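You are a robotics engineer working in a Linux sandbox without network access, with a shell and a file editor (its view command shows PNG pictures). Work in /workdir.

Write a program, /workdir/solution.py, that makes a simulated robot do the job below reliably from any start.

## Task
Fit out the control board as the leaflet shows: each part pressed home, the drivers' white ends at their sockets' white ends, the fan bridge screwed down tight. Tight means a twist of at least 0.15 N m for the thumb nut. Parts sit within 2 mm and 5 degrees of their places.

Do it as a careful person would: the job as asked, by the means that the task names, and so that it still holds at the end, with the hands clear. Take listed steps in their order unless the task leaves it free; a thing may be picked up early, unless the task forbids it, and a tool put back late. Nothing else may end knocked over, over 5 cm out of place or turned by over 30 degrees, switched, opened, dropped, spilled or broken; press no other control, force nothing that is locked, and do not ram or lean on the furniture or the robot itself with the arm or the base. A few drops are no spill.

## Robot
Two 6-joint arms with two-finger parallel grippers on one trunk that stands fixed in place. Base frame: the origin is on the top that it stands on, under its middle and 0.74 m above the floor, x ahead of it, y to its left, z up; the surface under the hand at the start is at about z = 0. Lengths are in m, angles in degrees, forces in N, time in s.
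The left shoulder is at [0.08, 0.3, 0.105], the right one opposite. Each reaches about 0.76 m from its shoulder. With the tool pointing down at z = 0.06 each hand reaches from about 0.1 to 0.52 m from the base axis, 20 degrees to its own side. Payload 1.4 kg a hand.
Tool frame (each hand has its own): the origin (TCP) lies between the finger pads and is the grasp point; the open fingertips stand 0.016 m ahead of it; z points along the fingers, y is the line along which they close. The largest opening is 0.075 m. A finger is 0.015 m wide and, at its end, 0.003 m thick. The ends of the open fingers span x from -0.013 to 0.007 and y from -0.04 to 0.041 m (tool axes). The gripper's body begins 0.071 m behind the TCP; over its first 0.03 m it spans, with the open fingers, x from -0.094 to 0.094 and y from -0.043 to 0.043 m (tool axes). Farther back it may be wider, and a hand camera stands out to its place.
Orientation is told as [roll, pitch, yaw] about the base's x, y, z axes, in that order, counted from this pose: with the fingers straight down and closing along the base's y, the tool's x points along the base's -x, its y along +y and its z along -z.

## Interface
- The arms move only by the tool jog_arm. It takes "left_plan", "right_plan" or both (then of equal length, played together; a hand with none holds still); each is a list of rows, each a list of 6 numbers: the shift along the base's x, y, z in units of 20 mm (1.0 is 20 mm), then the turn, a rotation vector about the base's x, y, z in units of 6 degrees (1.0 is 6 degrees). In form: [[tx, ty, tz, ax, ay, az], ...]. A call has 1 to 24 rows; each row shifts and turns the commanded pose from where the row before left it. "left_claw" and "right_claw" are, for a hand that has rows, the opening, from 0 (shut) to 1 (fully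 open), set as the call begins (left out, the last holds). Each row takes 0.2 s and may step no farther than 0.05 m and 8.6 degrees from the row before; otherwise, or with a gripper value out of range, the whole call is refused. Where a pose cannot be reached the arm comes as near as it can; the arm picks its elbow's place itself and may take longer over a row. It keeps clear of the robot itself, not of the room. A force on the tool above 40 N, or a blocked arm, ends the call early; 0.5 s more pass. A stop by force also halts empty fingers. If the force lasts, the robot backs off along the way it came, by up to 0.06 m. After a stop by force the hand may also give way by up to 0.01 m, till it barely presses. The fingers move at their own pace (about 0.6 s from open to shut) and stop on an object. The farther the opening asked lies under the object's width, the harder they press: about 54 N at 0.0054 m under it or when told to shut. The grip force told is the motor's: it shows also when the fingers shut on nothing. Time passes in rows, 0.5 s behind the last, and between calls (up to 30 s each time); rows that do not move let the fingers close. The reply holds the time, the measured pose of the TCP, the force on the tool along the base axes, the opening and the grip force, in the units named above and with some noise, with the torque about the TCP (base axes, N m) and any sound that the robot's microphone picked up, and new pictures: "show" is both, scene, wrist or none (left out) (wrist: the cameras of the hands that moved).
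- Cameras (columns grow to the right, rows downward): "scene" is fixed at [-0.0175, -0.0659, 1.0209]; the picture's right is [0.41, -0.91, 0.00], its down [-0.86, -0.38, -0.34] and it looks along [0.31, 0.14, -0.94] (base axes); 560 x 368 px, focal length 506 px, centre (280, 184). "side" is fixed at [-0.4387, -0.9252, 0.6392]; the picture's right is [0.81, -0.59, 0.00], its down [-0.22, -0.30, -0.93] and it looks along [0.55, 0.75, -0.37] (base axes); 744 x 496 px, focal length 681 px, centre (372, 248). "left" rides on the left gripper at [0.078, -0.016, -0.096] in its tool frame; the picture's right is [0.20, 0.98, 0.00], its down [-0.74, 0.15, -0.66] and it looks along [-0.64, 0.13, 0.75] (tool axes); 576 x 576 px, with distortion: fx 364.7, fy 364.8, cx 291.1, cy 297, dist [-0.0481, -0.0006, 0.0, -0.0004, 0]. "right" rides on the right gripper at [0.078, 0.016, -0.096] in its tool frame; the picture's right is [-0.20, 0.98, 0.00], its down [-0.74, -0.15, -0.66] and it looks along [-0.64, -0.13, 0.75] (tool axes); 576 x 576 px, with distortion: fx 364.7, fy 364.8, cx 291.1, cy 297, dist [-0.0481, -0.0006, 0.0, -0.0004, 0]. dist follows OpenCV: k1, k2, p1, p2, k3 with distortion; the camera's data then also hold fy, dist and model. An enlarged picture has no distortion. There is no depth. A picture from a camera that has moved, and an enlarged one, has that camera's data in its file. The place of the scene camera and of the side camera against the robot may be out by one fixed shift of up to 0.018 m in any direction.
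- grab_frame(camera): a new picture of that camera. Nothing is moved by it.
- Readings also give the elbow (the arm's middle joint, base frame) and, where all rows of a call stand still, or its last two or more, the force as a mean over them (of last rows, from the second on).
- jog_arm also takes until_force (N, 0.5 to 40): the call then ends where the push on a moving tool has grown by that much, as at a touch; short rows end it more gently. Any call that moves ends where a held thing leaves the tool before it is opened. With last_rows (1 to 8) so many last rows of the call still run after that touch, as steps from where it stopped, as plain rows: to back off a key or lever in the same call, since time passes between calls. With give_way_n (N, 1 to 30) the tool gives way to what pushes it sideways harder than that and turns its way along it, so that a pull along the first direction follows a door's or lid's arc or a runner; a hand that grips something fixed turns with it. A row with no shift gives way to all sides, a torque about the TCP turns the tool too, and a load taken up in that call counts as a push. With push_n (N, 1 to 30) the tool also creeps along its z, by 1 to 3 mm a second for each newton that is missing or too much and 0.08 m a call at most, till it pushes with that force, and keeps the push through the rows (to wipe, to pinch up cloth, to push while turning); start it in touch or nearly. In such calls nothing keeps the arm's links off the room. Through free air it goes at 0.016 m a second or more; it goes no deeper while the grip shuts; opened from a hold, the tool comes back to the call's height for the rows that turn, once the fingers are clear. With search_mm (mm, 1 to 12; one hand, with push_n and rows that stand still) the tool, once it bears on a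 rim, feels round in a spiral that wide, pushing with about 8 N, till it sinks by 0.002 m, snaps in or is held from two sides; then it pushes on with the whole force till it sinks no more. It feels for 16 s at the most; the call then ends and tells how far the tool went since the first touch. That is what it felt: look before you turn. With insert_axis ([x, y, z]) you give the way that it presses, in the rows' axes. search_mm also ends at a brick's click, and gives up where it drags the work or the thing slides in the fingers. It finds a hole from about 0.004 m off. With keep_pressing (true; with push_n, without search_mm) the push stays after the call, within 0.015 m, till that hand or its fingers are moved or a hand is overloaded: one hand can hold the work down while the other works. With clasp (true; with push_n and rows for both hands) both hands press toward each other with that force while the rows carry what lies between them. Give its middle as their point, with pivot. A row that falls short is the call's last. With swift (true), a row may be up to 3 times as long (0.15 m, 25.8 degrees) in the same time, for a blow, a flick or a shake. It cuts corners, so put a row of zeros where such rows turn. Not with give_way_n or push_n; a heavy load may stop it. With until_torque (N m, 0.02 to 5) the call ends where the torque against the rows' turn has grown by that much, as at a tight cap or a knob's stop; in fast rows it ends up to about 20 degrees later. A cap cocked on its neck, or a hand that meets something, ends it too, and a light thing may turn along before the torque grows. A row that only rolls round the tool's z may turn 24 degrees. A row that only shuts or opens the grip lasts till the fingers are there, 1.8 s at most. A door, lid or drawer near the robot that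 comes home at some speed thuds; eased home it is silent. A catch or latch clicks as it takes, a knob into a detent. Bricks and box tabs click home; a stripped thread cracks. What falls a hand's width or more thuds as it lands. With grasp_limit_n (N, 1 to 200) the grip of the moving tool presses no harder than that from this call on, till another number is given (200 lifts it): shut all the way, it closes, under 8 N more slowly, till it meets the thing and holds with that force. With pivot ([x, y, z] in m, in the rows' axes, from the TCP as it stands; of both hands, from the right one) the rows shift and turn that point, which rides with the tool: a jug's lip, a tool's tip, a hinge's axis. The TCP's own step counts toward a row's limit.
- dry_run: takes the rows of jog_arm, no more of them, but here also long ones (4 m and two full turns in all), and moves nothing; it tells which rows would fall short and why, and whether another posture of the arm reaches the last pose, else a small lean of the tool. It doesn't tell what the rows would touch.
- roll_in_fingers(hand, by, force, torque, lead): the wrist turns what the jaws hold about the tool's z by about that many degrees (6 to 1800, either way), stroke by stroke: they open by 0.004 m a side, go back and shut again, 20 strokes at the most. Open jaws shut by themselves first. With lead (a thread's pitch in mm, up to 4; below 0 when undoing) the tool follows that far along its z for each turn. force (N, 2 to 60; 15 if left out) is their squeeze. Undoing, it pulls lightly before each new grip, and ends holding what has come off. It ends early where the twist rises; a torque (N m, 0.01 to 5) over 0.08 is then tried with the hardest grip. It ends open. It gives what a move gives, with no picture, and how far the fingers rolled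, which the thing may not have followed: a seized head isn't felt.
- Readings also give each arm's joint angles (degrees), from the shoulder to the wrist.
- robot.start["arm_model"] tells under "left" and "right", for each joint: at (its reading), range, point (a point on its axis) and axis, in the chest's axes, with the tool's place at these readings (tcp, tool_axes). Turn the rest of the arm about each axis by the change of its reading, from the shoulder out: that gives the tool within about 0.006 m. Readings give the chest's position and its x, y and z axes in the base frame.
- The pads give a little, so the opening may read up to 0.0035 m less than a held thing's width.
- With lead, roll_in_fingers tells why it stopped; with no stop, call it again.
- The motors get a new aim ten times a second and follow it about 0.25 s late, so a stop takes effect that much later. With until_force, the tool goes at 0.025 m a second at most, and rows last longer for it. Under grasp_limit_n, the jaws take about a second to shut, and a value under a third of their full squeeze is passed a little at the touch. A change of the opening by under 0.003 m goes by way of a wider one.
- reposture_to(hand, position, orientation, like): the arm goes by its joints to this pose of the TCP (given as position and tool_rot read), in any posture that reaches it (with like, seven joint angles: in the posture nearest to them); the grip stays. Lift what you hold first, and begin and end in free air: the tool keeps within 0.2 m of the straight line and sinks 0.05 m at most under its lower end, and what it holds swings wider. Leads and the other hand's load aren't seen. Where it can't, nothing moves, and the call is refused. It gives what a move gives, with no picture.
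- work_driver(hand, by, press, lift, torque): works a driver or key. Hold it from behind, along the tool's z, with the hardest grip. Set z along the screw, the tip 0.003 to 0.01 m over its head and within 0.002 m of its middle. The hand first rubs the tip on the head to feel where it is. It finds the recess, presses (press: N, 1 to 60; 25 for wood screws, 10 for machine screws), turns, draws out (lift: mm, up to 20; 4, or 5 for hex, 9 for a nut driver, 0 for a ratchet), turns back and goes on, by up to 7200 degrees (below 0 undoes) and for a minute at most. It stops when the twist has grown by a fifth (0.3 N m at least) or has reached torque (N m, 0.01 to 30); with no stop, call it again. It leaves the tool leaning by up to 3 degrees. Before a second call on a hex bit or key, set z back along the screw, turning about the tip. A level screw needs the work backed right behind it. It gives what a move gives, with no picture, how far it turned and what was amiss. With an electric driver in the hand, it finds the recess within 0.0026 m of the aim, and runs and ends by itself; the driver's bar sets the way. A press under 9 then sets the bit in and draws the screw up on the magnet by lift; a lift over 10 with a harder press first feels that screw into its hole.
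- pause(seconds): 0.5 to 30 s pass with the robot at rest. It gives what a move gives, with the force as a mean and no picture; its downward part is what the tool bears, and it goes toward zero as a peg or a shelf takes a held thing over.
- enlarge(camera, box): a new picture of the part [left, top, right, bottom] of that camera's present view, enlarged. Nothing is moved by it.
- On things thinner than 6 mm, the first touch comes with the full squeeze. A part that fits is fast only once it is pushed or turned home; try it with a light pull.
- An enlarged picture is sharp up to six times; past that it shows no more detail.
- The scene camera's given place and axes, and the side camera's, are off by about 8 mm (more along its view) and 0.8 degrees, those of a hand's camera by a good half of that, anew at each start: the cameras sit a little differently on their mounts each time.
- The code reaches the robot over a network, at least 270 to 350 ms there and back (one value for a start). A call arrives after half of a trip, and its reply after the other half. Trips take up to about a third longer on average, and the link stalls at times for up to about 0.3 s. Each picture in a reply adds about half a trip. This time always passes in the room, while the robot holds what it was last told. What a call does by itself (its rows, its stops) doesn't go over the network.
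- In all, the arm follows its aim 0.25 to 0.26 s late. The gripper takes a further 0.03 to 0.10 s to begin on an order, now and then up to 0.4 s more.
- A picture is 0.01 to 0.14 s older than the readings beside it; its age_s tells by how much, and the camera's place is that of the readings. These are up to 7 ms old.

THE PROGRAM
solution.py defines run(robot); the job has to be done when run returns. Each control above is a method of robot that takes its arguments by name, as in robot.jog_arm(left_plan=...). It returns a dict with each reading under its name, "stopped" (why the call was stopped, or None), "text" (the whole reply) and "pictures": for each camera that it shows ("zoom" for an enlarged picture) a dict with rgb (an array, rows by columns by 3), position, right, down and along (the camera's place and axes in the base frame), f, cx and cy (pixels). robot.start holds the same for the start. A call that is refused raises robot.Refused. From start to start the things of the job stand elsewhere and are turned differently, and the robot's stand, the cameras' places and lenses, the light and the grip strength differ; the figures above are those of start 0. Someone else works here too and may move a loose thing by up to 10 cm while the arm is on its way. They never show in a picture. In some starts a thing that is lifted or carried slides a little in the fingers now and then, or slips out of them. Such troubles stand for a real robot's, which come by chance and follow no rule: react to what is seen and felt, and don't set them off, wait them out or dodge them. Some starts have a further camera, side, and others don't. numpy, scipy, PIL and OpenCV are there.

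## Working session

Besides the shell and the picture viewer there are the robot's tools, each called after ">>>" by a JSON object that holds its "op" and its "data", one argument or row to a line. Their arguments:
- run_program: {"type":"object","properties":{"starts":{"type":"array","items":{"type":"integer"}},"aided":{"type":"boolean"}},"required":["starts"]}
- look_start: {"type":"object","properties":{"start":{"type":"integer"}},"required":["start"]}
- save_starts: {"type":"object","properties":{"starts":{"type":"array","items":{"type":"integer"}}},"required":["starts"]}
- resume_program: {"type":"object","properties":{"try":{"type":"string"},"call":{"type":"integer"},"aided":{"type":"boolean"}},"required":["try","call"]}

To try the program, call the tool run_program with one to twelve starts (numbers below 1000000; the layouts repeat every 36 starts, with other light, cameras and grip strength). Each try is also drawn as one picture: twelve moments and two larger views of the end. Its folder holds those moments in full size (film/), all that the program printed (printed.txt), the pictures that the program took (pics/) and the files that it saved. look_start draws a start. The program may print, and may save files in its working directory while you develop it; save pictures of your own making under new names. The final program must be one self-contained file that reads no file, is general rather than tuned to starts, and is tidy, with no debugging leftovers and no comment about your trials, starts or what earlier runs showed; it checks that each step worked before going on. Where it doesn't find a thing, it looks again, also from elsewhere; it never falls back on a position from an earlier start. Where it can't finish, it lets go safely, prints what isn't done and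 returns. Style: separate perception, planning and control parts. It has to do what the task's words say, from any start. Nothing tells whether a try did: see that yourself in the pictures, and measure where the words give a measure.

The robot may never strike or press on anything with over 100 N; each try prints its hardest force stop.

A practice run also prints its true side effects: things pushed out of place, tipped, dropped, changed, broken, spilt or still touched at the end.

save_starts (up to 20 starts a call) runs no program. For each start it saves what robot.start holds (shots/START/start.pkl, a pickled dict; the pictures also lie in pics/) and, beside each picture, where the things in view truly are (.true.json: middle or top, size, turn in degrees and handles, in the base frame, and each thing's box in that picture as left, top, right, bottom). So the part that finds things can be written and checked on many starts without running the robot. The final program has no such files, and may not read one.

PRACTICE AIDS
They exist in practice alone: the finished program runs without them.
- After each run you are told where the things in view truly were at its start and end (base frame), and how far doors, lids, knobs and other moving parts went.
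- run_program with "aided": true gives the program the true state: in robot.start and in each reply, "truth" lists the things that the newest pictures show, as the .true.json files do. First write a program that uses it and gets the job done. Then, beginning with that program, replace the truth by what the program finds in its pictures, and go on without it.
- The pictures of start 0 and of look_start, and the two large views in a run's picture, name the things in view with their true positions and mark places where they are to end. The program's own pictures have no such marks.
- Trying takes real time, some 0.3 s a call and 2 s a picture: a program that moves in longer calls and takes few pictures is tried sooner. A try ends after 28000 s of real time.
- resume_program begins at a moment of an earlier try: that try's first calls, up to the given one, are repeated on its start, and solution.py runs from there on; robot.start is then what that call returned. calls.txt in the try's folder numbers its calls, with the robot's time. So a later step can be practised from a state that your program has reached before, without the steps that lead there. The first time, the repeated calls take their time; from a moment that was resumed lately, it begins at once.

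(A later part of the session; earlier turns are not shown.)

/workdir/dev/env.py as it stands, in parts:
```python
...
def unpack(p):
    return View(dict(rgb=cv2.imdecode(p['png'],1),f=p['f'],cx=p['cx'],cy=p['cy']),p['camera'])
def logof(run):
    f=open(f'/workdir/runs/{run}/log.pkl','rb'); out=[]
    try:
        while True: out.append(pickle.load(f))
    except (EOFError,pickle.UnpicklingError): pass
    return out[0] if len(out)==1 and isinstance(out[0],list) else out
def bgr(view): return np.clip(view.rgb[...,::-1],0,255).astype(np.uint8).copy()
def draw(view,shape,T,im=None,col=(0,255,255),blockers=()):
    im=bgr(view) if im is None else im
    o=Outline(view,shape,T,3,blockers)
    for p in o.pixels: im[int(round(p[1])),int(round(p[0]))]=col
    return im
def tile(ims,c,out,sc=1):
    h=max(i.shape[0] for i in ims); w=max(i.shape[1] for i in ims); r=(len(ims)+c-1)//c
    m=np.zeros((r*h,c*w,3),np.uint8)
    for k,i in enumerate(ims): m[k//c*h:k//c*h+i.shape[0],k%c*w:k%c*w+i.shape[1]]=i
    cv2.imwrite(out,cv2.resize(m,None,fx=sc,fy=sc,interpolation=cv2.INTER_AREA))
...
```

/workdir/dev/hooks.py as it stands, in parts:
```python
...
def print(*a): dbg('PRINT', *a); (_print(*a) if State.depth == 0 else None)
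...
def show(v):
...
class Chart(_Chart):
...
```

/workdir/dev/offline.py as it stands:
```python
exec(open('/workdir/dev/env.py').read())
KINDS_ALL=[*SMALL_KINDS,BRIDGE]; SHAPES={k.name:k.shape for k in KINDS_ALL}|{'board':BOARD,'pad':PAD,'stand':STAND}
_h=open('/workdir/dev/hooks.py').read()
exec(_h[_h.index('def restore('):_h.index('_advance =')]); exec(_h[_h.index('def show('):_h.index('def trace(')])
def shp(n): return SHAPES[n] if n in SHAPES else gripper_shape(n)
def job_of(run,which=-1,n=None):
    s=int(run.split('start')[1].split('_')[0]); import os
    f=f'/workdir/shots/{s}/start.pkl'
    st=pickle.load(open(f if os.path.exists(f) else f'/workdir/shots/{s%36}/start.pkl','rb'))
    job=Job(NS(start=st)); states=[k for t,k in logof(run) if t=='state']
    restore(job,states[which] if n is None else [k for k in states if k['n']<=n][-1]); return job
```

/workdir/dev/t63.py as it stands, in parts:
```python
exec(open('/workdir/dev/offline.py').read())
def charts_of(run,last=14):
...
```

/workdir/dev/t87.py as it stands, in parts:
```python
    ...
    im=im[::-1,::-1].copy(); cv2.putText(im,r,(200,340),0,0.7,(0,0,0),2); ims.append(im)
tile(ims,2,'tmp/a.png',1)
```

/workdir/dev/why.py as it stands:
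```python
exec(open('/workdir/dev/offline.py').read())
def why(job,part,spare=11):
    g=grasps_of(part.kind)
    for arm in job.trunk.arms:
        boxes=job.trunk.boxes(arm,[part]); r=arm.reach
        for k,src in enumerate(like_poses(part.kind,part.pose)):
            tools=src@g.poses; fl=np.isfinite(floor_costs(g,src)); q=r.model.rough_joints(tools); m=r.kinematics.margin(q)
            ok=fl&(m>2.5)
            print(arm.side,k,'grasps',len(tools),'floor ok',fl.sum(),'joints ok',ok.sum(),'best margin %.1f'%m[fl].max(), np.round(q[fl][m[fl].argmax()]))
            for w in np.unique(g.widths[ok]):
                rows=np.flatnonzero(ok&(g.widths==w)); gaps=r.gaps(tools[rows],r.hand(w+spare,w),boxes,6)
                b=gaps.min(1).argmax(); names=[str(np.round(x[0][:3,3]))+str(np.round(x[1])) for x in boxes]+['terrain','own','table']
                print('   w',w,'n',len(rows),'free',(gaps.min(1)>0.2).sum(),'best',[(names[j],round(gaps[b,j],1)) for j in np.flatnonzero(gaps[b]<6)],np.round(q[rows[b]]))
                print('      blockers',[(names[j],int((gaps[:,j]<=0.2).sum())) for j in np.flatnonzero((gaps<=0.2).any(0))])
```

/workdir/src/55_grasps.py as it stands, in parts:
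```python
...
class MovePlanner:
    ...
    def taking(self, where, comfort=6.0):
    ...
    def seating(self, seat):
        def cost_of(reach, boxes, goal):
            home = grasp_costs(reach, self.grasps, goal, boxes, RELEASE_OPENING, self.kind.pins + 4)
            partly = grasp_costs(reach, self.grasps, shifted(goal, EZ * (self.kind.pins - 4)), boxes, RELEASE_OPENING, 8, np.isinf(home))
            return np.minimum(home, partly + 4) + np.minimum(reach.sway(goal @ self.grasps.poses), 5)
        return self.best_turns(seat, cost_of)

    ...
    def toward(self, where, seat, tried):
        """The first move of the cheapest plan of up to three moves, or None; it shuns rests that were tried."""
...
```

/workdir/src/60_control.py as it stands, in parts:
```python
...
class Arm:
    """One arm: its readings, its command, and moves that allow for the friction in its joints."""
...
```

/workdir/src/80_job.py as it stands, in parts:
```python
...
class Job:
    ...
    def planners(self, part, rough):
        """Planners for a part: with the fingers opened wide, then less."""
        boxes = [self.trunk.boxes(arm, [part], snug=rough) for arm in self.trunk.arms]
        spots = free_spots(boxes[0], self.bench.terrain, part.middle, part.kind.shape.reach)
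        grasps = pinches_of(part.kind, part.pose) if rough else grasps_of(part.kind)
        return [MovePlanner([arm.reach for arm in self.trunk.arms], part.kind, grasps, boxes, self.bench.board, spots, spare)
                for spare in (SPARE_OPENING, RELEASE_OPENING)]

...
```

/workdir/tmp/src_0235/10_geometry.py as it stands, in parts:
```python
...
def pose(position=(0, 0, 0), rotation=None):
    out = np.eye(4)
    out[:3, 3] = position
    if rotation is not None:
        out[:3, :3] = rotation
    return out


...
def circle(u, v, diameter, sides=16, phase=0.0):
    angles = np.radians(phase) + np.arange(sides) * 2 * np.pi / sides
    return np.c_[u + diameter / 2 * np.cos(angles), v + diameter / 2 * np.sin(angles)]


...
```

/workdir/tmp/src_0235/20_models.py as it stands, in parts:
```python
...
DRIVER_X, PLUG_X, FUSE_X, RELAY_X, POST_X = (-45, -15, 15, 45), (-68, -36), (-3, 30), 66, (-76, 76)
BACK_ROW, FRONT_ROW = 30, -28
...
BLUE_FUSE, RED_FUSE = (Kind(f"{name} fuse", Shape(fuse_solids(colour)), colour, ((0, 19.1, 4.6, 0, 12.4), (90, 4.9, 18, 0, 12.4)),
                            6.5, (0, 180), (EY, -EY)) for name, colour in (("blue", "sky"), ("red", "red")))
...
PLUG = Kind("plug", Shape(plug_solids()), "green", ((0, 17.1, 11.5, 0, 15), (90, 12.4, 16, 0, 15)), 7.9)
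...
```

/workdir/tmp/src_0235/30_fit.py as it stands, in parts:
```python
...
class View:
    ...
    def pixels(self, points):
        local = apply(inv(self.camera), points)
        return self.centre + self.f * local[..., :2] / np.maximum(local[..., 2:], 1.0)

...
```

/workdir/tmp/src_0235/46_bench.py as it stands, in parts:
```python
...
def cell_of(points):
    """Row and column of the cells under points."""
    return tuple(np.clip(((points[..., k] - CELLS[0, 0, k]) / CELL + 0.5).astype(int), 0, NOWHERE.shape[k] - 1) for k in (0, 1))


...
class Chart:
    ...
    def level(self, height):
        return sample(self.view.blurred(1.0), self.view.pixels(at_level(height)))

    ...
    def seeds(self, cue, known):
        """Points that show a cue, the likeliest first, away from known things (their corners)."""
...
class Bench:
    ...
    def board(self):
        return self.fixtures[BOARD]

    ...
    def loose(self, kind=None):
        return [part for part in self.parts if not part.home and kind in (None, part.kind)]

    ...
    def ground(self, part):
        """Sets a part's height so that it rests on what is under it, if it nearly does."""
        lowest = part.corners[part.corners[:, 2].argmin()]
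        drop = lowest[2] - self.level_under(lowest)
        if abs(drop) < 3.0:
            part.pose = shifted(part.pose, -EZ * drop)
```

```bash
cd /workdir; for s in 5 29; do echo == $s; grep -v "board #\|lower\|push\|line_up\|seat #\|twists" runs/024_start$s/debug.txt | cut -c1-170 | head -75; done
```

```text
== 5
  47  120  calibrate  -> None  (cpu 20)
  47  120  > survey 
  49  123   chart #1 [ 258. -166.  317.]
  50  123   identify #2 blue fuse@[ 413. -164.    3.] up[-0.  1.  0.] ev 161 lead 72 sup 0.88 low 0.9
  51  123   identify #3 blue driver@[219.  95.  12.] up[ 0.  0. -1.] ev 279 lead 123 sup 0.87 low 0.4
  52  123   identify #4 relay@[440. -53.  19.] up[ 0. -0.  1.] ev 342 lead 75 sup 0.89 low 1.7
  53  123   identify #5 red fuse@[247.  71.   4.] up[-0.  1.  0.] ev 147 lead 58 sup 0.88 low 1.6
  54  123   identify #6 thumb nut@[206. -98.  11.] up[-0.  0.  1.] ev 106 lead 60 sup 0.94 low -0.1
  55  123   identify #7 thumb nut@[187.  56.  13.] up[ 0. -0.  1.] ev 97 lead 67 sup 0.86 low 1.8
  57  146   chart #8 [ 390. -212.  268.]
  58  146   identify #9 red fuse@[ 556. -173.   14.] up[ 0.1 -1.   0.2] ev 34 lead 14 sup 0.40 low 10.4
  59  146   identify #10 gold driver@[580. -43.   9.] up[-0.9 -0.4  0.1] ev 53 lead 18 sup 0.32 low -1.9
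  60  146   identify #11 red fuse@[ 573. -232.    6.] up[-0.1 -1.  -0.1] ev 36 lead 14 sup 0.39 low 1.7
  61  146   identify #12 red fuse@[ 567. -106.    7.] up[ 0.1  1.  -0. ] ev 17 lead 2 sup 0.40 low 3.7
  62  146   identify #13 gold driver@[547. -95.  10.] up[ 0.3 -0.9 -0.1] ev 16 lead 2 sup 0.28 low -2.0
  63  146   identify #14 gold driver@[ 540. -243.   12.] up[ 0. -0. -1.] ev -20 lead 11 sup 0.24 low 0.5
  64  146   identify #15 plug@[ 390. -339.   11.] up[ 0. -0.  1.] ev 154 lead 58 sup 0.86 low -0.2
  65  146   identify #16 plug@[548. -42.   7.] up[-0.2 -0.  -1. ] ev 42 lead 23 sup 0.33 low -6.1
  69  190   chart #17 [ 48.  48. 305.]
  70  190   identify #18 blue driver@[348. 194.  11.] up[-0.  0.  1.] ev 462 lead 203 sup 0.91 low -0.7
  71  190   identify #19 gold driver@[330. 127.  11.] up[0. 0. 1.] ev 401 lead 172 sup 0.93 low -0.2
  73  203   chart #20 [297. 242. 265.]
  75  208   chart #21 [184. 278. 245.]
  76  208   identify #22 blue driver@[300. 274.   6.] up[-1. -0. -0.] ev 344 lead 107 sup 0.84 low -1.3
  80  225   chart #23 [ 412. -107.  299.]
  83  233   chart #24 [ 113. -258.  215.]
  85  238   chart #25 [ 311. -242.  302.]
  86  238   identify #26 plug@[305. -96.  17.] up[-0.9 -0.  -0.4] ev 3 lead 3 sup 0.31 low 4.9
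  87  238   identify #27 plug@[380. -98.  18.] up[ 1.  -0.  -0.2] ev 11 lead 7 sup 0.13 low 6.7
  90  253   chart #28 [415.  19. 307.]
  91  253   identify #29 plug@[397.  54.  19.] up[-0.3  1.  -0. ] ev 107 lead 15 sup 0.42 low 11.3
  93  262   chart #30 [131. 268. 214.]
  95  267   chart #31 [234. 360. 298.]
  96  267   identify #32 plug@[298.  79.  14.] up[-1.   0.1  0.1] ev 94 lead 4 sup 0.21 low 4.9
  97  267   identify #33 plug@[314.  23.  20.] up[-0.  1. -0.] ev 126 lead 19 sup 0.23 low 13.2
  98  267   identify #34 plug@[364.  53.  15.] up[ 0.3  1.  -0. ] ev 67 lead 1 sup 0.26 low 6.8
 100  282   chart #35 [ 75. 160. 244.]
 103  290   chart #36 [365. 172. 292.]
 104  290   identify #37 plug@[397. -38.  20.] up[0.1 0.9 0.3] ev 99 lead 18 sup 0.51 low 12.9
 105  290   identify #38 plug@[302. -83.  20.] up[0.1 0.9 0.3] ev 100 lead 27 sup 0.46 low 13.0
 106  290   identify #39 plug@[397.   8.  19.] up[0.  1.  0.3] ev 83 lead 10 sup 0.38 low 12.1
 107  290   identify #40 plug@[327.   4.  12.] up[-0.3  1.  -0. ] ev 59 lead 9 sup 0.32 low 3.5
 108  290   identify #41 plug@[337. -75.  17.] up[0.4 0.9 0.1] ev 71 lead 8 sup 0.31 low 8.5
 109  290   identify #42 plug@[335. -36.  20.] up[-0.  1.  0.] ev 110 lead 8 sup 0.39 low 14.0
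 113  320   chart #43 [ 297. -297.  267.]
 115  324   chart #44 [ 176. -104.  293.]
 118  332   chart #45 [125.  56. 310.]
 119  332   identify #46 plug@[304.  47.  38.] up[-1. -0. -0.] ev 104 lead 16 sup 0.68 low 28.8
 119  332  survey -> None missing [] fixtures ['board', 'stand', 'pad'] 
 119  332  CHOSEN thumb nut@[206. -98.  11.] up[-0.  0.  1.]
 119  332  > fit left nut thumb nut [376.8  57.5  50.6]
 119  332   > advance thumb nut@[206. -98.  11.] up[-0.  0.  1.] [376.8  57.5  50.6]
 122  343    identify #47 thumb nut@[206. -98.  11.] up[-0.  0.  1.] ev 77 lead 67 sup 0.77 low 0.2
 122  343    plan thumb nut@[206. -98.  11.] up[-0.  0.  1.]  -> Move(1.0 L w23+11 lean 0>0 final up[0. 0. 1.] org[-4.  0. 25.])  (cpu 10)
 122  343    > pick thumb nut@[206. -98.  11.] up[-0.  0.  1.] Move(1.0 L w23+11 lean 0>0 final up[0. 0. 1.] org[-4.  0. 25.])
 125  363      refit #48 [ 0.2  0.2 -0.9  0.  -0.7 -0. ] sup 0.77
 134  378     reach_round thumb nut@[206. -98.  11.] up[-0.  0.  1.] Move(1.0 L w23+11 lean 0>0 final up[0. 0. 1.] org[-4.  0. 25.]) -> left err [-0.5  0.3  0.4 -0.3 -0.2
 137  382     measure_load #49 [ 1.   0.7 -0.5  0.4  0.1 -0.6] sup 0.78
 137  382    pick -> left F[ 1.4 -2.8  0.5] gap 21.3 
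 137  382    > insert left [376.8  57.5  50.6]
 139  387      measure_load #50 [ 0.7  0.1 -0.5 -0.4  0.7 -0.1] sup 0.88
 146  399      measure_load #52 [ 0.6  0.1 -0.5 -0.3  0.6  0.3] sup 0.89
 152  408      measure_load #54 [ 0.2  0.  -0.2 -0.1  0.1 -0.3] sup 0.89
 157  415     measure_load #56 [ 0.1 -0.2  0.1  0.8 -0.1 -0.1] sup 0.89
 158  418    insert -> False  
 161  421    check_seat left thumb nut@[376.  57.  68.] up[-0.  0.  1.] [376.8  57.5  50.6] -> [ 0.06 -0.07  5.84 -0.39 -0.41  0.17]  
 161  421    > screw_down thumb nut@[377.  57.  67.] up[0. 0. 1.] [376.8  57.5  50.6]
 163  427     check_seat left thumb nut@[377.  57.  67.] up[0. 0. 1.] [376.8  57.5  50.6] -> [ 0.02  0.14  5.84  0.38 -0.25  0.03]  
 172  454     check_seat left thumb nut@[377.  58.  67.] up[-0.  0.  1.] [376.8  57.5  50.6] -> [-0.06 -0.29  5.38 -0.31  0.    0.86]  
 181  480     check_seat left thumb nut@[377.  57.  67.] up[ 0. -0.  1.] [376.8  57.5  50.6] -> [ 0.   -0.33  4.88 -0.46 -0.15 -0.29]  
 190  505     check_seat left thumb nut@[377.  57.  66.] up[0. 0. 1.] [376.8  57.5  50.6] -> [ 0.07 -0.34  4.39 -0.37 -0.27 -0.68]  
 198  530     check_seat left thumb nut@[377.  57.  66.] up[0. 0. 1.] [376.8  57.5  50.6] -> [-0.11 -0.29  3.82 -0.36  0.13  0.91]  
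 206  554     check_seat left thumb nut@[377.  57.  65.] up[ 0. -0.  1.] [376.8  57.5  50.6] -> [-0.07 -0.34  3.3  -0.21  0.04 -0.23]  
 216  581     check_seat left thumb nut@[377.  57.  65.] up[ 0. -0.  1.] [376.8  57.5  50.6] -> [ 0.06 -0.39  2.86 -0.1  -0.29 -0.4 ]  
 224  605     check_seat left thumb nut@[377.  57.  64.] up[0. 0. 1.] [376.8  57.5  50.6] -> [ 0.09 -0.39  2.33 -0.07 -0.32  0.07]  
== 29
  44  119  calibrate  -> None  (cpu 26)
  44  119  > survey 
  46  122   chart #1 [ 213. -111.  305.]
  47  122   identify #2 relay@[ 430. -100.   17.] up[-0.  0.  1.] ev 231 lead 68 sup 0.90 low 0.3
  48  122   identify #3 plug@[ 143. -195.   10.] up[0. 0. 1.] ev 159 lead 42 sup 0.89 low -1.9
  49  122   identify #4 plug@[466. -62.  12.] up[ 0. -0.  1.] ev 131 lead 36 sup 0.78 low 0.2
  50  122   identify #5 red fuse@[ 324. -373.   12.] up[-1. -0.  0.] ev 47 lead 3 sup 0.30 low 2.3
  51  122   identify #6 red fuse@[ 139. -282.    7.] up[-0.  -1.   0.1] ev 146 lead 52 sup 0.88 low 4.0
  52  122   identify #7 thumb nut@[ 374. -255.   14.] up[0. 0. 1.] ev 84 lead 62 sup 0.83 low 2.9
  53  122   identify #8 thumb nut@[ 367. -355.   12.] up[-0. -0.  1.] ev 89 lead 68 sup 0.88 low 1.0
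  56  146   chart #9 [112. 146. 291.]
  57  146   identify #10 blue driver@[183. 236.  11.] up[-0.  0.  1.] ev 429 lead 84 sup 0.88 low -0.7
  58  146   identify #11 blue driver@[156.  54.  11.] up[ 0. -0.  1.] ev 312 lead 139 sup 0.86 low -0.7
  60  160   chart #12 [214. 183. 262.]
  61  160   identify #13 blue driver@[261. 321.  11.] up[ 0. -0.  1.] ev 407 lead 199 sup 0.91 low -0.9
  62  160   identify #14 gold driver@[461. 197.  13.] up[-0.1 -0.5 -0.9] ev -11 lead 26 sup 0.21 low -1.9
  63  160   identify #15 gold driver@[407. 223.  12.] up[0. 0. 1.] ev 370 lead 133 sup 0.89 low 0.1
  65  179   chart #16 [321. 122. 280.]
  67  183   chart #17 [155. 177. 245.]
  70  192   chart #18 [159. -30. 270.]
  72  197   chart #19 [ 402. -193.  308.]
  73  197   identify #20 blue fuse@[ 417. -183.    1.] up[-0.1  1.  -0. ] ev 165 lead 53 sup 0.89 low -3.0
  75  205   chart #21 [ 107. -392.  214.]
  77  210   chart #22 [ 414. -307.  311.]
  79  216   chart #23 [ 156. -251.  195.]
  81  222   chart #24 [ 249. -194.  310.]
  84  230   chart #25 [110.  42. 320.]
  86  235   chart #26 [444. 296. 303.]
  86  235  survey -> None missing [] fixtures ['board', 'stand', 'pad'] 
  86  235  CHOSEN red fuse@[ 139. -282.    7.] up[-0.  -1.   0.1]
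  86  235  > fit 10 A fuse red fuse [316.1 -49.   25.6]
  86  235   > advance red fuse@[ 139. -282.    7.] up[-0.  -1.   0.1] [316.1 -49.   25.6]
  89  245    identify #27 red fuse@[ 138. -284.    4.] up[ 0. -1.  0.] ev 131 lead 59 sup 0.81 low 1.3
  89  245    plan red fuse@[ 138. -284.    3.] up[ 0. -1.  0.]  -> None  (cpu 10)
  89  245    plan red fuse@[ 138. -284.    3.] up[ 0. -1.  0.]  -> None  
  89  245    look_round [ 138.19 -284.25    2.53] -> False  
  89  245    > room_for red fuse@[ 138. -284.    3.] up[ 0. -1.  0.] [316.1 -49.   25.6] (relay@[ 430. -100.   17.] up[-0.  0.  1.] plug@[ 143. -195.   12.] up[0. 0. 1.] 
  90  245       [dry_run] right hand would fall short: row 1 (row 1: the arm would meet the robot's body; short by 0.031 m and 54.0 degrees; no clear posture reaches the 
  90  245      has_room [ 141.6 -285.8   17.3] -> False [ -2. -28. 150.  59.  90.  17.] 
  91  245       [dry_run] right hand would fall short: row 1 (row 1: the arm would meet the robot's body; short by 0.031 m and 51.0 degrees; no clear posture reaches the 
  91  245      has_room [ 142.5 -286.3   17.6] -> False [ -5. -21. 148.  59.  88.  15.] 
  92  245       [dry_run] right hand would fall short: row 1 (row 1: the arm would meet the robot's body; short by 0.033 m and 60.0 degrees; another posture of the arm re
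  93  245       [dry_run] right hand would fall short: row 1 (row 1: the arm would meet the robot's body; short by 0.027 m and 57.0 degrees; another posture of the arm re
  94  245       [dry_run] right hand would fall short: row 1 (row 1: the arm would meet the robot's body; short by 0.033 m and 60.0 degrees; another posture of the arm re
  95  245       [dry_run] right hand would fall short: row 1 (row 1: the arm would meet the robot's body; short by 0.027 m and 57.0 degrees; another posture of the arm re
  95  245     plan red fuse@[ 138. -284.    3.] up[ 0. -1.  0.]  -> RoughMove(16.5 R w21+11 lean 10>10 [172. -75.] up[ 0. -1.  0.] org[ 4.9 -1.2 16.3])  
  95  245    room_for -> (red fuse@[ 138. -284.    3.] up[ 0. -1.  0.] RoughMove(16.5 R w21+11 lean 10>10 [172. -75.] up[ 0. -1.  0.] org[ 4.9 -1.2 16.3]))  
  95  245    > pick red fuse@[ 138. -284.    3.] up[ 0. -1.  0.] RoughMove(16.5 R w21+11 lean 10>10 [172. -75.] up[ 0. -1.  0.] org[ 4.9 -1.2 16.3])
  97  266      refit #28 [-1.   1.4  1.1  0.5  0.  -0.2] sup 0.81
 100  271     reach_round red fuse@[ 138. -284.    3.] up[ 0. -1.  0.] RoughMove(16.5 R w21+11 lean 10>10 [172. -75.] up[ 0. -1.  0.] org[ 4.9 -1.2 16.3]) -> right err [-
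 103  275     measure_load #29 [ 1.2  0.5  0.3 -1.8  0.9  9.5] sup 0.72
 103  275    pick -> right F[-0.8  0.7 -0.1] gap 17.9 
 103  275    > set_down right [172.1 -74.6   2.4]
 105  279     measure_load #30 [-0.2 -0.   0.3 -0.1  0.4  0. ] sup 0.73
 112  291   advance -> False  
 112  291   > advance red fuse@[174. -77.   3.] up[ 0. -1.  0.] [316.1 -49.   25.6]
 114  293    identify #31 red fuse@[174. -76.   3.] up[0.  1.  0.1] ev 150 lead 57 sup 0.87 low 0.6
 114  293    plan red fuse@[174. -76.   2.] up[0.  1.  0.1]  -> Move(21.5 L w19+11 lean 1>4 [223.   1.] up[0. 1. 0.] org[ 6.2  0.  15.5])  (cpu 5)
 114  293    > pick red fuse@[174. -76.   2.] up[0.  1.  0.1] Move(21.5 L w19+11 lean 1>4 [223.   1.] up[0. 1. 0.] org[ 6.2  0.  15.5])
 117  309      refit #32 [ 0.8 -1.6  1.2 -0.1  0.7 -0.2] sup 0.84
 125  321     reach_round red fuse@[174. -76.   2.] up[0.  1.  0.1] Move(21.5 L w19+11 lean 1>4 [223.   1.] up[0. 1. 0.] org[ 6.2  0.  15.5]) -> left err [-0.5  0.9 -0.9 
 127  324    SETBACK in pick red fuse@[174. -76.   2.] up[0.  1.  0.1] Move(21.5 L w19+11 lean 1>4 [223.   1.] up[0. 1. 0.] org[ 6.2  0.  15.5]) : the red fuse was not gr
 127  324   PRINT 10 A fuse: the red fuse was not gripped; trying again
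 127  324   > recover 
 129  328   > advance red fuse@[175. -78.   2.] up[-0.   1.   0.1] [316.1 -49.   25.6]
 132  336    identify #33 red fuse@[172. -76.   2.] up[-0. -1.  0.] ev 156 lead 73 sup 0.88 low -0.6
 132  336    plan red fuse@[172. -76.   2.] up[-0. -1.  0.]  -> Move(21.6 R w19+11 lean -2>0 [172. 136.] up[-0.  1.  0.] org[ 6.2  0.  15. ])  (cpu 4)
 132  336    > pick red fuse@[172. -76.   2.] up[-0. -1.  0.] Move(21.6 R w19+11 lean -2>0 [172. 136.] up[-0.  1.  0.] org[ 6.2  0.  15. ])
 134  345      refit #34 [ 0.2  0.8  0.2 -0.4  0.3 -0.5] sup 0.86
 138  351     reach_round red fuse@[172. -76.   2.] up[-0. -1.  0.] Move(21.6 R w19+11 lean -2>0 [172. 136.] up[-0.  1.  0.] org[ 6.2  0.  15. ]) -> right err [-0.8  0.2 
 141  355     measure_load #35 [ 0.4 -0.1  0.5  0.3 -0.7  0.5] sup 0.73
 141  355    pick -> right F[1.8 1.6 1.3] gap 17.9 
 141  355    > set_down right [172.4 136.5   2.4]
 143  358     measure_load #36 [ 0.  -0.  -0.   0.1 -0.   0.1] sup 0.72
 150  370   advance -> False  
```

```bash
cd /workdir; grep -v "board #\|push\|line_up\|seat #\|twists" runs/024_start29/debug.txt | cut -c1-200 | sed -n '70,140p' | sed 's/red fuse@/@/; s/  */ /g'
```

```text
 132 336 plan @[172. -76. 2.] up[-0. -1. 0.] -> Move(21.6 R w19+11 lean -2>0 [172. 136.] up[-0. 1. 0.] org[ 6.2 0. 15. ]) (cpu 4)
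 132 336 > pick @[172. -76. 2.] up[-0. -1. 0.] Move(21.6 R w19+11 lean -2>0 [172. 136.] up[-0. 1. 0.] org[ 6.2 0. 15. ])
 134 345 refit #34 [ 0.2 0.8 0.2 -0.4 0.3 -0.5] sup 0.86
 138 351 lower 17.43 -> None z 17.4 F[-0.7 -2.4 0.4] gap 30.2 
 138 351 reach_round @[172. -76. 2.] up[-0. -1. 0.] Move(21.6 R w19+11 lean -2>0 [172. 136.] up[-0. 1. 0.] org[ 6.2 0. 15. ]) -> right err [-0.8 0.2 -0. 0.4 -0.3 -0. ] 
 141 355 measure_load #35 [ 0.4 -0.1 0.5 0.3 -0.7 0.5] sup 0.73
 141 355 pick -> right F[1.8 1.6 1.3] gap 17.9 
 141 355 > set_down right [172.4 136.5 2.4]
 143 358 measure_load #36 [ 0. -0. -0. 0.1 -0. 0.1] sup 0.72
 148 367 lower 16.38 -> None z 17.9 F[-1.6 -3.5 2.7] gap 17.9 
 150 370 advance -> False 
 150 370 > advance @[176. 136. 2.] up[-0. 1. 0.] [316.1 -49. 25.6]
 153 379 identify #37 @[174. 135. 3.] up[0. 1. 0.1] ev 162 lead 69 sup 0.86 low 0.8
 154 379 [dry_run] every row is in reach
 154 379 plan @[174. 135. 3.] up[0. 1. 0.1] -> Move(26.6 L w19+11 lean -4>-1 [223. 16.] up[0. 1. 0.] org[ 6.2 0. 15. ]) (cpu 4)
 154 379 > pick @[174. 135. 3.] up[0. 1. 0.1] Move(26.6 L w19+11 lean -4>-1 [223. 16.] up[0. 1. 0.] org[ 6.2 0. 15. ])
 156 388 refit #38 [ 0.9 -0.1 -0.3 0.3 0.5 -0.5] sup 0.78
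 160 394 lower 17.62 -> None z 17.3 F[-1. 1.2 -0.1] gap 30.2 
 160 394 reach_round @[174. 135. 3.] up[0. 1. 0.1] Move(26.6 L w19+11 lean -4>-1 [223. 16.] up[0. 1. 0.] org[ 6.2 0. 15. ]) -> left err [-0.6 1.4 -0.3 0.5 0.3 -0.1] 
 162 397 SETBACK in pick @[174. 135. 3.] up[0. 1. 0.1] Move(26.6 L w19+11 lean -4>-1 [223. 16.] up[0. 1. 0.] org[ 6.2 0. 15. ]) : the red fuse was not gripped
 162 397 PRINT 10 A fuse: the red fuse was not gripped; trying again
 162 397 > recover 
 164 401 > advance @[175. 135. 2.] up[0. 1. 0.] [316.1 -49. 25.6]
 166 403 identify #39 @[175. 135. 3.] up[0. 1. 0.] ev 151 lead 60 sup 0.83 low 0.3
 166 403 plan @[175. 135. 2.] up[0. 1. 0.] -> Move(26.6 R w19+11 lean -1>0 [172. 136.] up[0. 1. 0.] org[ 6.2 0. 15. ]) (cpu 4)
 166 403 > pick @[175. 135. 2.] up[0. 1. 0.] Move(26.6 R w19+11 lean -1>0 [172. 136.] up[0. 1. 0.] org[ 6.2 0. 15. ])
 169 418 refit #40 [ 1.7 0.5 0.6 -0.2 0.6 -0. ] sup 0.91
 174 426 lower 17.45 -> None z 17.1 F[-0.3 -3.8 0.9] gap 30.0 
 174 426 reach_round @[175. 135. 2.] up[0. 1. 0.] Move(26.6 R w19+11 lean -1>0 [172. 136.] up[0. 1. 0.] org[ 6.2 0. 15. ]) -> right err [-0.3 -0.3 -0.4 -0. 0.1 -0.1] 
 177 430 measure_load #41 [ 2.1 -1.1 0.5 0.3 -0.9 -0.4] sup 0.78
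 177 430 pick -> right F[2.3 6.3 1.5] gap 17.9 
 177 430 > set_down right [172.4 136.5 2.4]
 179 432 measure_load #42 [ 0. -0. -0. 0.1 0. 0.1] sup 0.79
 184 440 lower 15.96 -> None z 17.4 F[-0.8 -5.5 0.8] gap 17.9 
 186 444 advance -> False 
 186 444 > advance @[173. 133. 2.] up[-0. 1. 0.] [316.1 -49. 25.6]
 189 453 identify #43 @[173. 131. 3.] up[0. 1. 0.1] ev 162 lead 69 sup 0.86 low 0.5
 189 453 plan @[173. 131. 3.] up[0. 1. 0.1] -> Move(31.7 R w19+11 lean -4>-1 [172. 136.] up[0. 1. 0.] org[ 6.2 0. 15. ]) (cpu 7)
 189 453 > pick @[173. 131. 3.] up[0. 1. 0.1] Move(31.7 R w19+11 lean -4>-1 [172. 136.] up[0. 1. 0.] org[ 6.2 0. 15. ])
 192 470 refit #44 [ 1.6 1.7 1. -0.6 0.4 -0.2] sup 0.85
 199 481 lower 17.55 -> None z 17.6 F[ 0.1 -1.2 -0.3] gap 30.0 
 199 481 reach_round @[173. 131. 3.] up[0. 1. 0.1] Move(31.7 R w19+11 lean -4>-1 [172. 136.] up[0. 1. 0.] org[ 6.2 0. 15. ]) -> right err [-0.6 -0.8 0.1 -0.1 -0.1 0. ] 
 202 485 measure_load #45 [ 1.8 -1.6 0.1 0.2 -0. 0.1] sup 0.74
 202 485 pick -> right F[0.5 2.5 0.1] gap 17.9 
 202 485 > set_down right [172.5 136.5 2.4]
 204 487 measure_load #46 [ 0. -0. 0. 0.1 -0.1 0. ] sup 0.76
 209 495 lower 16.23 -> None z 18.5 F[-1.9 -5.4 2.9] gap 17.9 
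 211 498 advance -> False 
 211 498 > advance @[175. 136. 2.] up[0. 1. 0.] [316.1 -49. 25.6]
 214 507 identify #47 @[174. 134. 3.] up[0. 1. 0.1] ev 160 lead 67 sup 0.86 low 0.4
 214 507 plan @[174. 134. 3.] up[0. 1. 0.1] -> Move(36.7 R w19+11 lean -4>-1 [172. 136.] up[0. 1. 0.] org[ 6.2 0. 15. ]) (cpu 7)
 214 507 > pick @[174. 134. 3.] up[0. 1. 0.1] Move(36.7 R w19+11 lean -4>-1 [172. 136.] up[0. 1. 0.] org[ 6.2 0. 15. ])
 217 524 refit #48 [ 0.9 1.7 1. -0.8 0.4 -0.2] sup 0.83
 225 537 lower 17.53 -> None z 17.0 F[0.4 2.1 1.6] gap 30.0 
 225 537 reach_round @[174. 134. 3.] up[0. 1. 0.1] Move(36.7 R w19+11 lean -4>-1 [172. 136.] up[0. 1. 0.] org[ 6.2 0. 15. ]) -> right err [-1.2 -1.2 -0.6 0.2 0. -0.3] 
 228 540 measure_load #49 [ 1.1 -1.7 -0.4 0.1 -0. 1.2] sup 0.71
 228 540 pick -> right F[0.5 0. 0.1] gap 17.9 
 228 540 > set_down right [172.5 136.5 2.4]
 230 542 measure_load #50 [ 0. -0. -0. 0. -0.1 0. ] sup 0.72
 234 550 lower 15.04 -> None z 17.6 F[-1. -4.3 1.7] gap 17.9 
 236 553 advance -> False 
 236 553 > advance @[174. 134. 2.] up[0. 1. 0.] [316.1 -49. 25.6]
 239 562 identify #51 @[175. 131. 3.] up[0. 1. 0.1] ev 161 lead 68 sup 0.86 low 0.6
 239 562 plan @[175. 131. 2.] up[0. 1. 0.1] -> Move(40.4 R w19+11 lean -2>-4 [177. -58.] up[ 0. -1. 0.] org[-6.2 0. 15.5]) (cpu 6)
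 239 562 > pick @[175. 131. 2.] up[0. 1. 0.1] Move(40.4 R w19+11 lean -2>-4 [177. -58.] up[ 0. -1. 0.] org[-6.2 0. 15.5])
 243 579 refit #52 [-0.2 -0.1 -0. -0. 0. -0. ] sup 0.01
 243 579 SETBACK in reach_round @[175. 131. 2.] up[0. 1. 0.1] Move(40.4 R w19+11 lean -2>-4 [177. -58.] up[ 0. -1. 0.] org[-6.2 0. 15.5]) : the red fuse is no longer where it was
 243 579 PRINT 10 A fuse: the red fuse is no longer where it was; trying again
 243 579 > recover 
 245 583 > advance @[175. 131. 2.] up[-0. -1. 0.1] [316.1 -49. 25.6]
 249 594 identify #53 @[173. 120. 6.] up[-0.9 0. -0.3] ev -40 lead 6 sup 0.00 low -6.0
```

```bash
cd /workdir; cat dev/t63.py; cat > dev/t88.py <<'E'
exec(open('/workdir/dev/offline.py').read())
L={k['n']:k for t,k in logof('024_start5') if t=='fit'}
ims=[]
for n in (1,8,23,24,25,43,44,46):
    v=unpack(L[n]['view']); im=bgr(v); p=v.pixels(np.array([128,-319,12.]));
    if np.isfinite(p).all(): cv2.circle(im,tuple(int(x) for x in p),25,(255,0,255),1)
    if n==46: im=draw(v,PLUG.shape,L[n]['pose'])
    cv2.putText(im,str(n),(5,30),0,1,(0,255,255),2); ims.append(cv2.resize(im,(576,576)))
tile(ims,4,'tmp/a.png',0.7)
E
python3 dev/t88.py
```

```text
exec(open('/workdir/dev/offline.py').read())
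def charts_of(run,last=14):
    out=[]
    for t,k in logof(run):
        if t=='fit' and k['caller']=='chart': out.append(Chart(unpack(k['view']),[(shp(n),w) for n,w in k['blockers']]))
        if t=='state' or len(out)>=last: break
    return out
```

View /workdir/tmp/a.png

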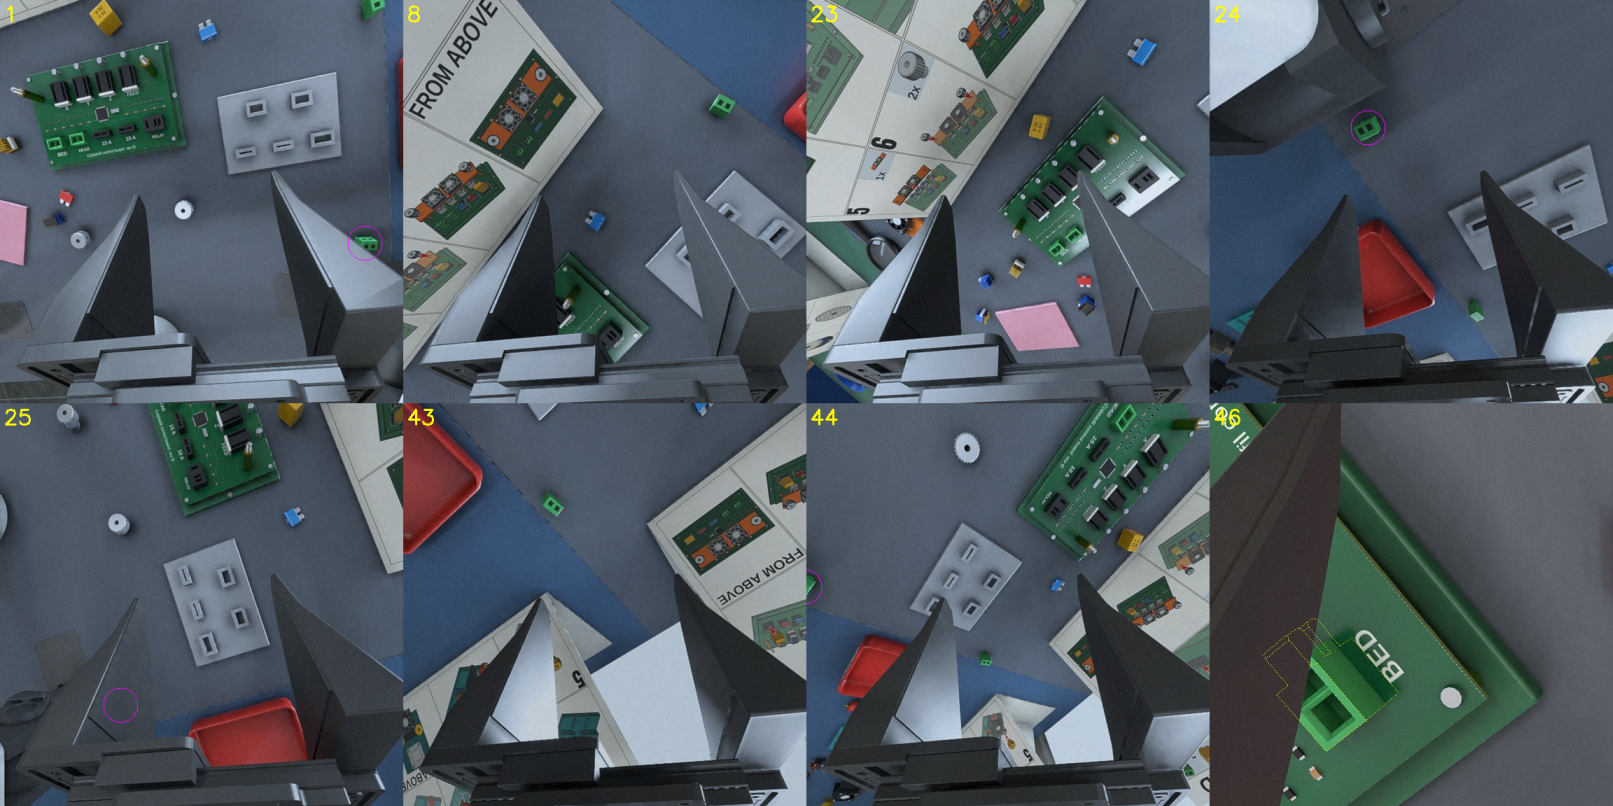

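```bash
cd /workdir; cat > dev/t89.py <<'E'
exec(open('/workdir/dev/why.py').read())
Arm.has_room=lambda s,t:True
def lean(T): return np.degrees(np.arccos(-T[...,2,2]))
def look(job,part,seat):
    pl=job.planners(part,False)[0]; t0=time.process_time()
    (tk,src),(se,goals)=pl.taking(part.pose),pl.seating(seat); tot=tk+se+pl.grasps.costs
    print(show(part),np.round(part.pose[2,:3],3),'grasps',len(pl.grasps.costs),'take',np.isfinite(tk).sum(1),'seat',np.isfinite(se).sum(1),'both',np.isfinite(tot).sum(1),'min %.1f'%tot.min(),'cpu %.1f'%(time.process_time()-t0))
    for a in (0,1):
        f=np.isfinite(tk[a]); T=src[a]@pl.grasps.poses
        print('  leans',np.unique(np.round(lean(T[f])*np.sign(-(T[f][:,:3,2]@part.pose[:3,2]))/5)*5))
    m=pl.toward(part.pose,seat,()); print('  ',show(m),'cpu %.1f'%(time.process_time()-t0)); return m
job=job_of('024_start29',n=164); seat=job.bench.board@pose((FUSE_X[1],FRONT_ROW,10)); part=job.bench.loose(RED_FUSE)[0]
for n in (112,150,186,211):
    job=job_of('024_start29',n=n); part=job.bench.loose(RED_FUSE)[0]
    L=[k for t,k in logof('024_start29') if t=='fit' and k['caller']=='identify' and k['call']>n][0]; part.pose=L['pose']; job.bench.ground(part)
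    m=look(job,part,seat)
    if n==112: part.pose=m.target; look(job,part,seat)
L={k['n']:k for t,k in logof('024_start5') if t=='fit'}; k=L[24]; c=Chart(unpack(k['view']),[(shp(n),w) for n,w in k['blockers']])
marks,h=c.marks('green'); i,j=cell_of(np.array([128,-319.])); print(marks[i-8:i+9:2,j-8:j+9:2].round(1)); print(c.level(10)[i,j],c.level(10)[i+3,j], c.paper[i,j], c.seeds('green',[]))
E
python3 dev/t89.py 2>&1 | cut -c1-250; grep -n "def likeness" -A10 src/30_fit.py
```

```text
red fuse@[174. -76.   2.] up[0.  1.  0.1] [0.   1.   0.07] grasps 13912 take [26 29] seat [1018 1402] both [0 0] min inf cpu 4.8
  leans [-25. -20. -15. -10.   0.   5.  10.  15.]
  leans [-25. -20. -15. -10.   0.   5.  10.  15.  25.]
   Move(21.5 L w19+11 lean 1>4 [223.   1.] up[0. 1. 0.] org[ 6.2  0.  15.5]) cpu 9.9
red fuse@[220.   0.   2.] up[0. 1. 0.] [0.   1.   0.01] grasps 13912 take [26 13] seat [1018 1402] both [1 0] min 7.8 cpu 4.8
  leans [-15. -10.  -5.   0.   5.  10.  15.  35.]
  leans [-15. -10.  -5.   0.   5.  10.  15.]
   Move(7.8 L w19+11 lean 34>-55 final up[0. 0. 1.] org[-0.9  0.  17.1]) cpu 9.3
red fuse@[174. 135.   3.] up[0.  1.  0.1] [0.03 1.   0.06] grasps 13912 take [12 22] seat [1018 1402] both [0 0] min inf cpu 3.8
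  leans [-15. -10.   0.   5.  10.]
  leans [-15. -10.   0.   5.  10.]
   Move(21.6 L w19+11 lean -4>-1 [223.  16.] up[0. 1. 0.] org[ 6.2  0.  15. ]) cpu 8.7
red fuse@[173. 131.   3.] up[0.  1.  0.1] [0.02 1.   0.06] grasps 13912 take [12 22] seat [1018 1402] both [0 0] min inf cpu 4.0
  leans [-15. -10.   0.   5.  10.]
  leans [-15. -10.   0.   5.  10.]
   Move(21.6 L w19+11 lean -4>-1 [223.  16.] up[0. 1. 0.] org[ 6.2  0.  15. ]) cpu 8.0
red fuse@[174. 134.   3.] up[0.  1.  0.1] [0.03 1.   0.06] grasps 13912 take [12 22] seat [1018 1402] both [0 0] min inf cpu 4.1
  leans [-15. -10.   0.   5.  10.]
  leans [-15. -10.   0.   5.  10.]
   Move(21.6 L w19+11 lean -4>-1 [223.  16.] up[0. 1. 0.] org[ 6.2  0.  15. ]) cpu 9.1
[[0. 0. 0. 0. 0. 0. 0. 0. 0.]
 [0. 0. 0. 0. 0. 0. 0. 0. 0.]
 [0. 0. 0. 0. 0. 0. 0. 0. 0.]
 [0. 1. 1. 1. 1. 1. 1. 0. 0.]
 [0. 1. 0. 1. 0. 1. 1. 0. 0.]
 [0. 1. 1. 1. 1. 1. 0. 0. 0.]
 [0. 0. 0. 0. 0. 0. 0. 0. 0.]
 [0. 0. 0. 0. 0. 0. 0. 0. 0.]
 [0. 0. 0. 0. 0. 0. 0. 0. 0.]]
[18.9  27.24 24.47] [ 47.65 114.01  72.96] False [array([ 128.2 , -320.22,   10.  ])]
194:def likeness(rgb, material):
195-    """How much each colour looks like the material, whatever its shading (0 to 1)."""
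196-    colour = np.float32(MATERIALS[material][0])
197-    tint, wanted = rgb - rgb.mean(-1, keepdims=True), colour - colour.mean()
198-    strength = np.linalg.norm(tint, axis=-1)
199-    off_hue = np.degrees(np.arccos(np.clip(tint @ unit(wanted) / (strength + 1e-3), -1, 1)))
200-    saturation = strength / (np.linalg.norm(rgb, axis=-1) + 25) / (np.linalg.norm(wanted) / np.linalg.norm(colour))
201-    return np.clip((24 - off_hue) / 10, 0, 1) * np.clip((saturation - 0.35) / 0.2, 0, 1)
202-
203-
204-def covered(view, shape, where, spacing):
```

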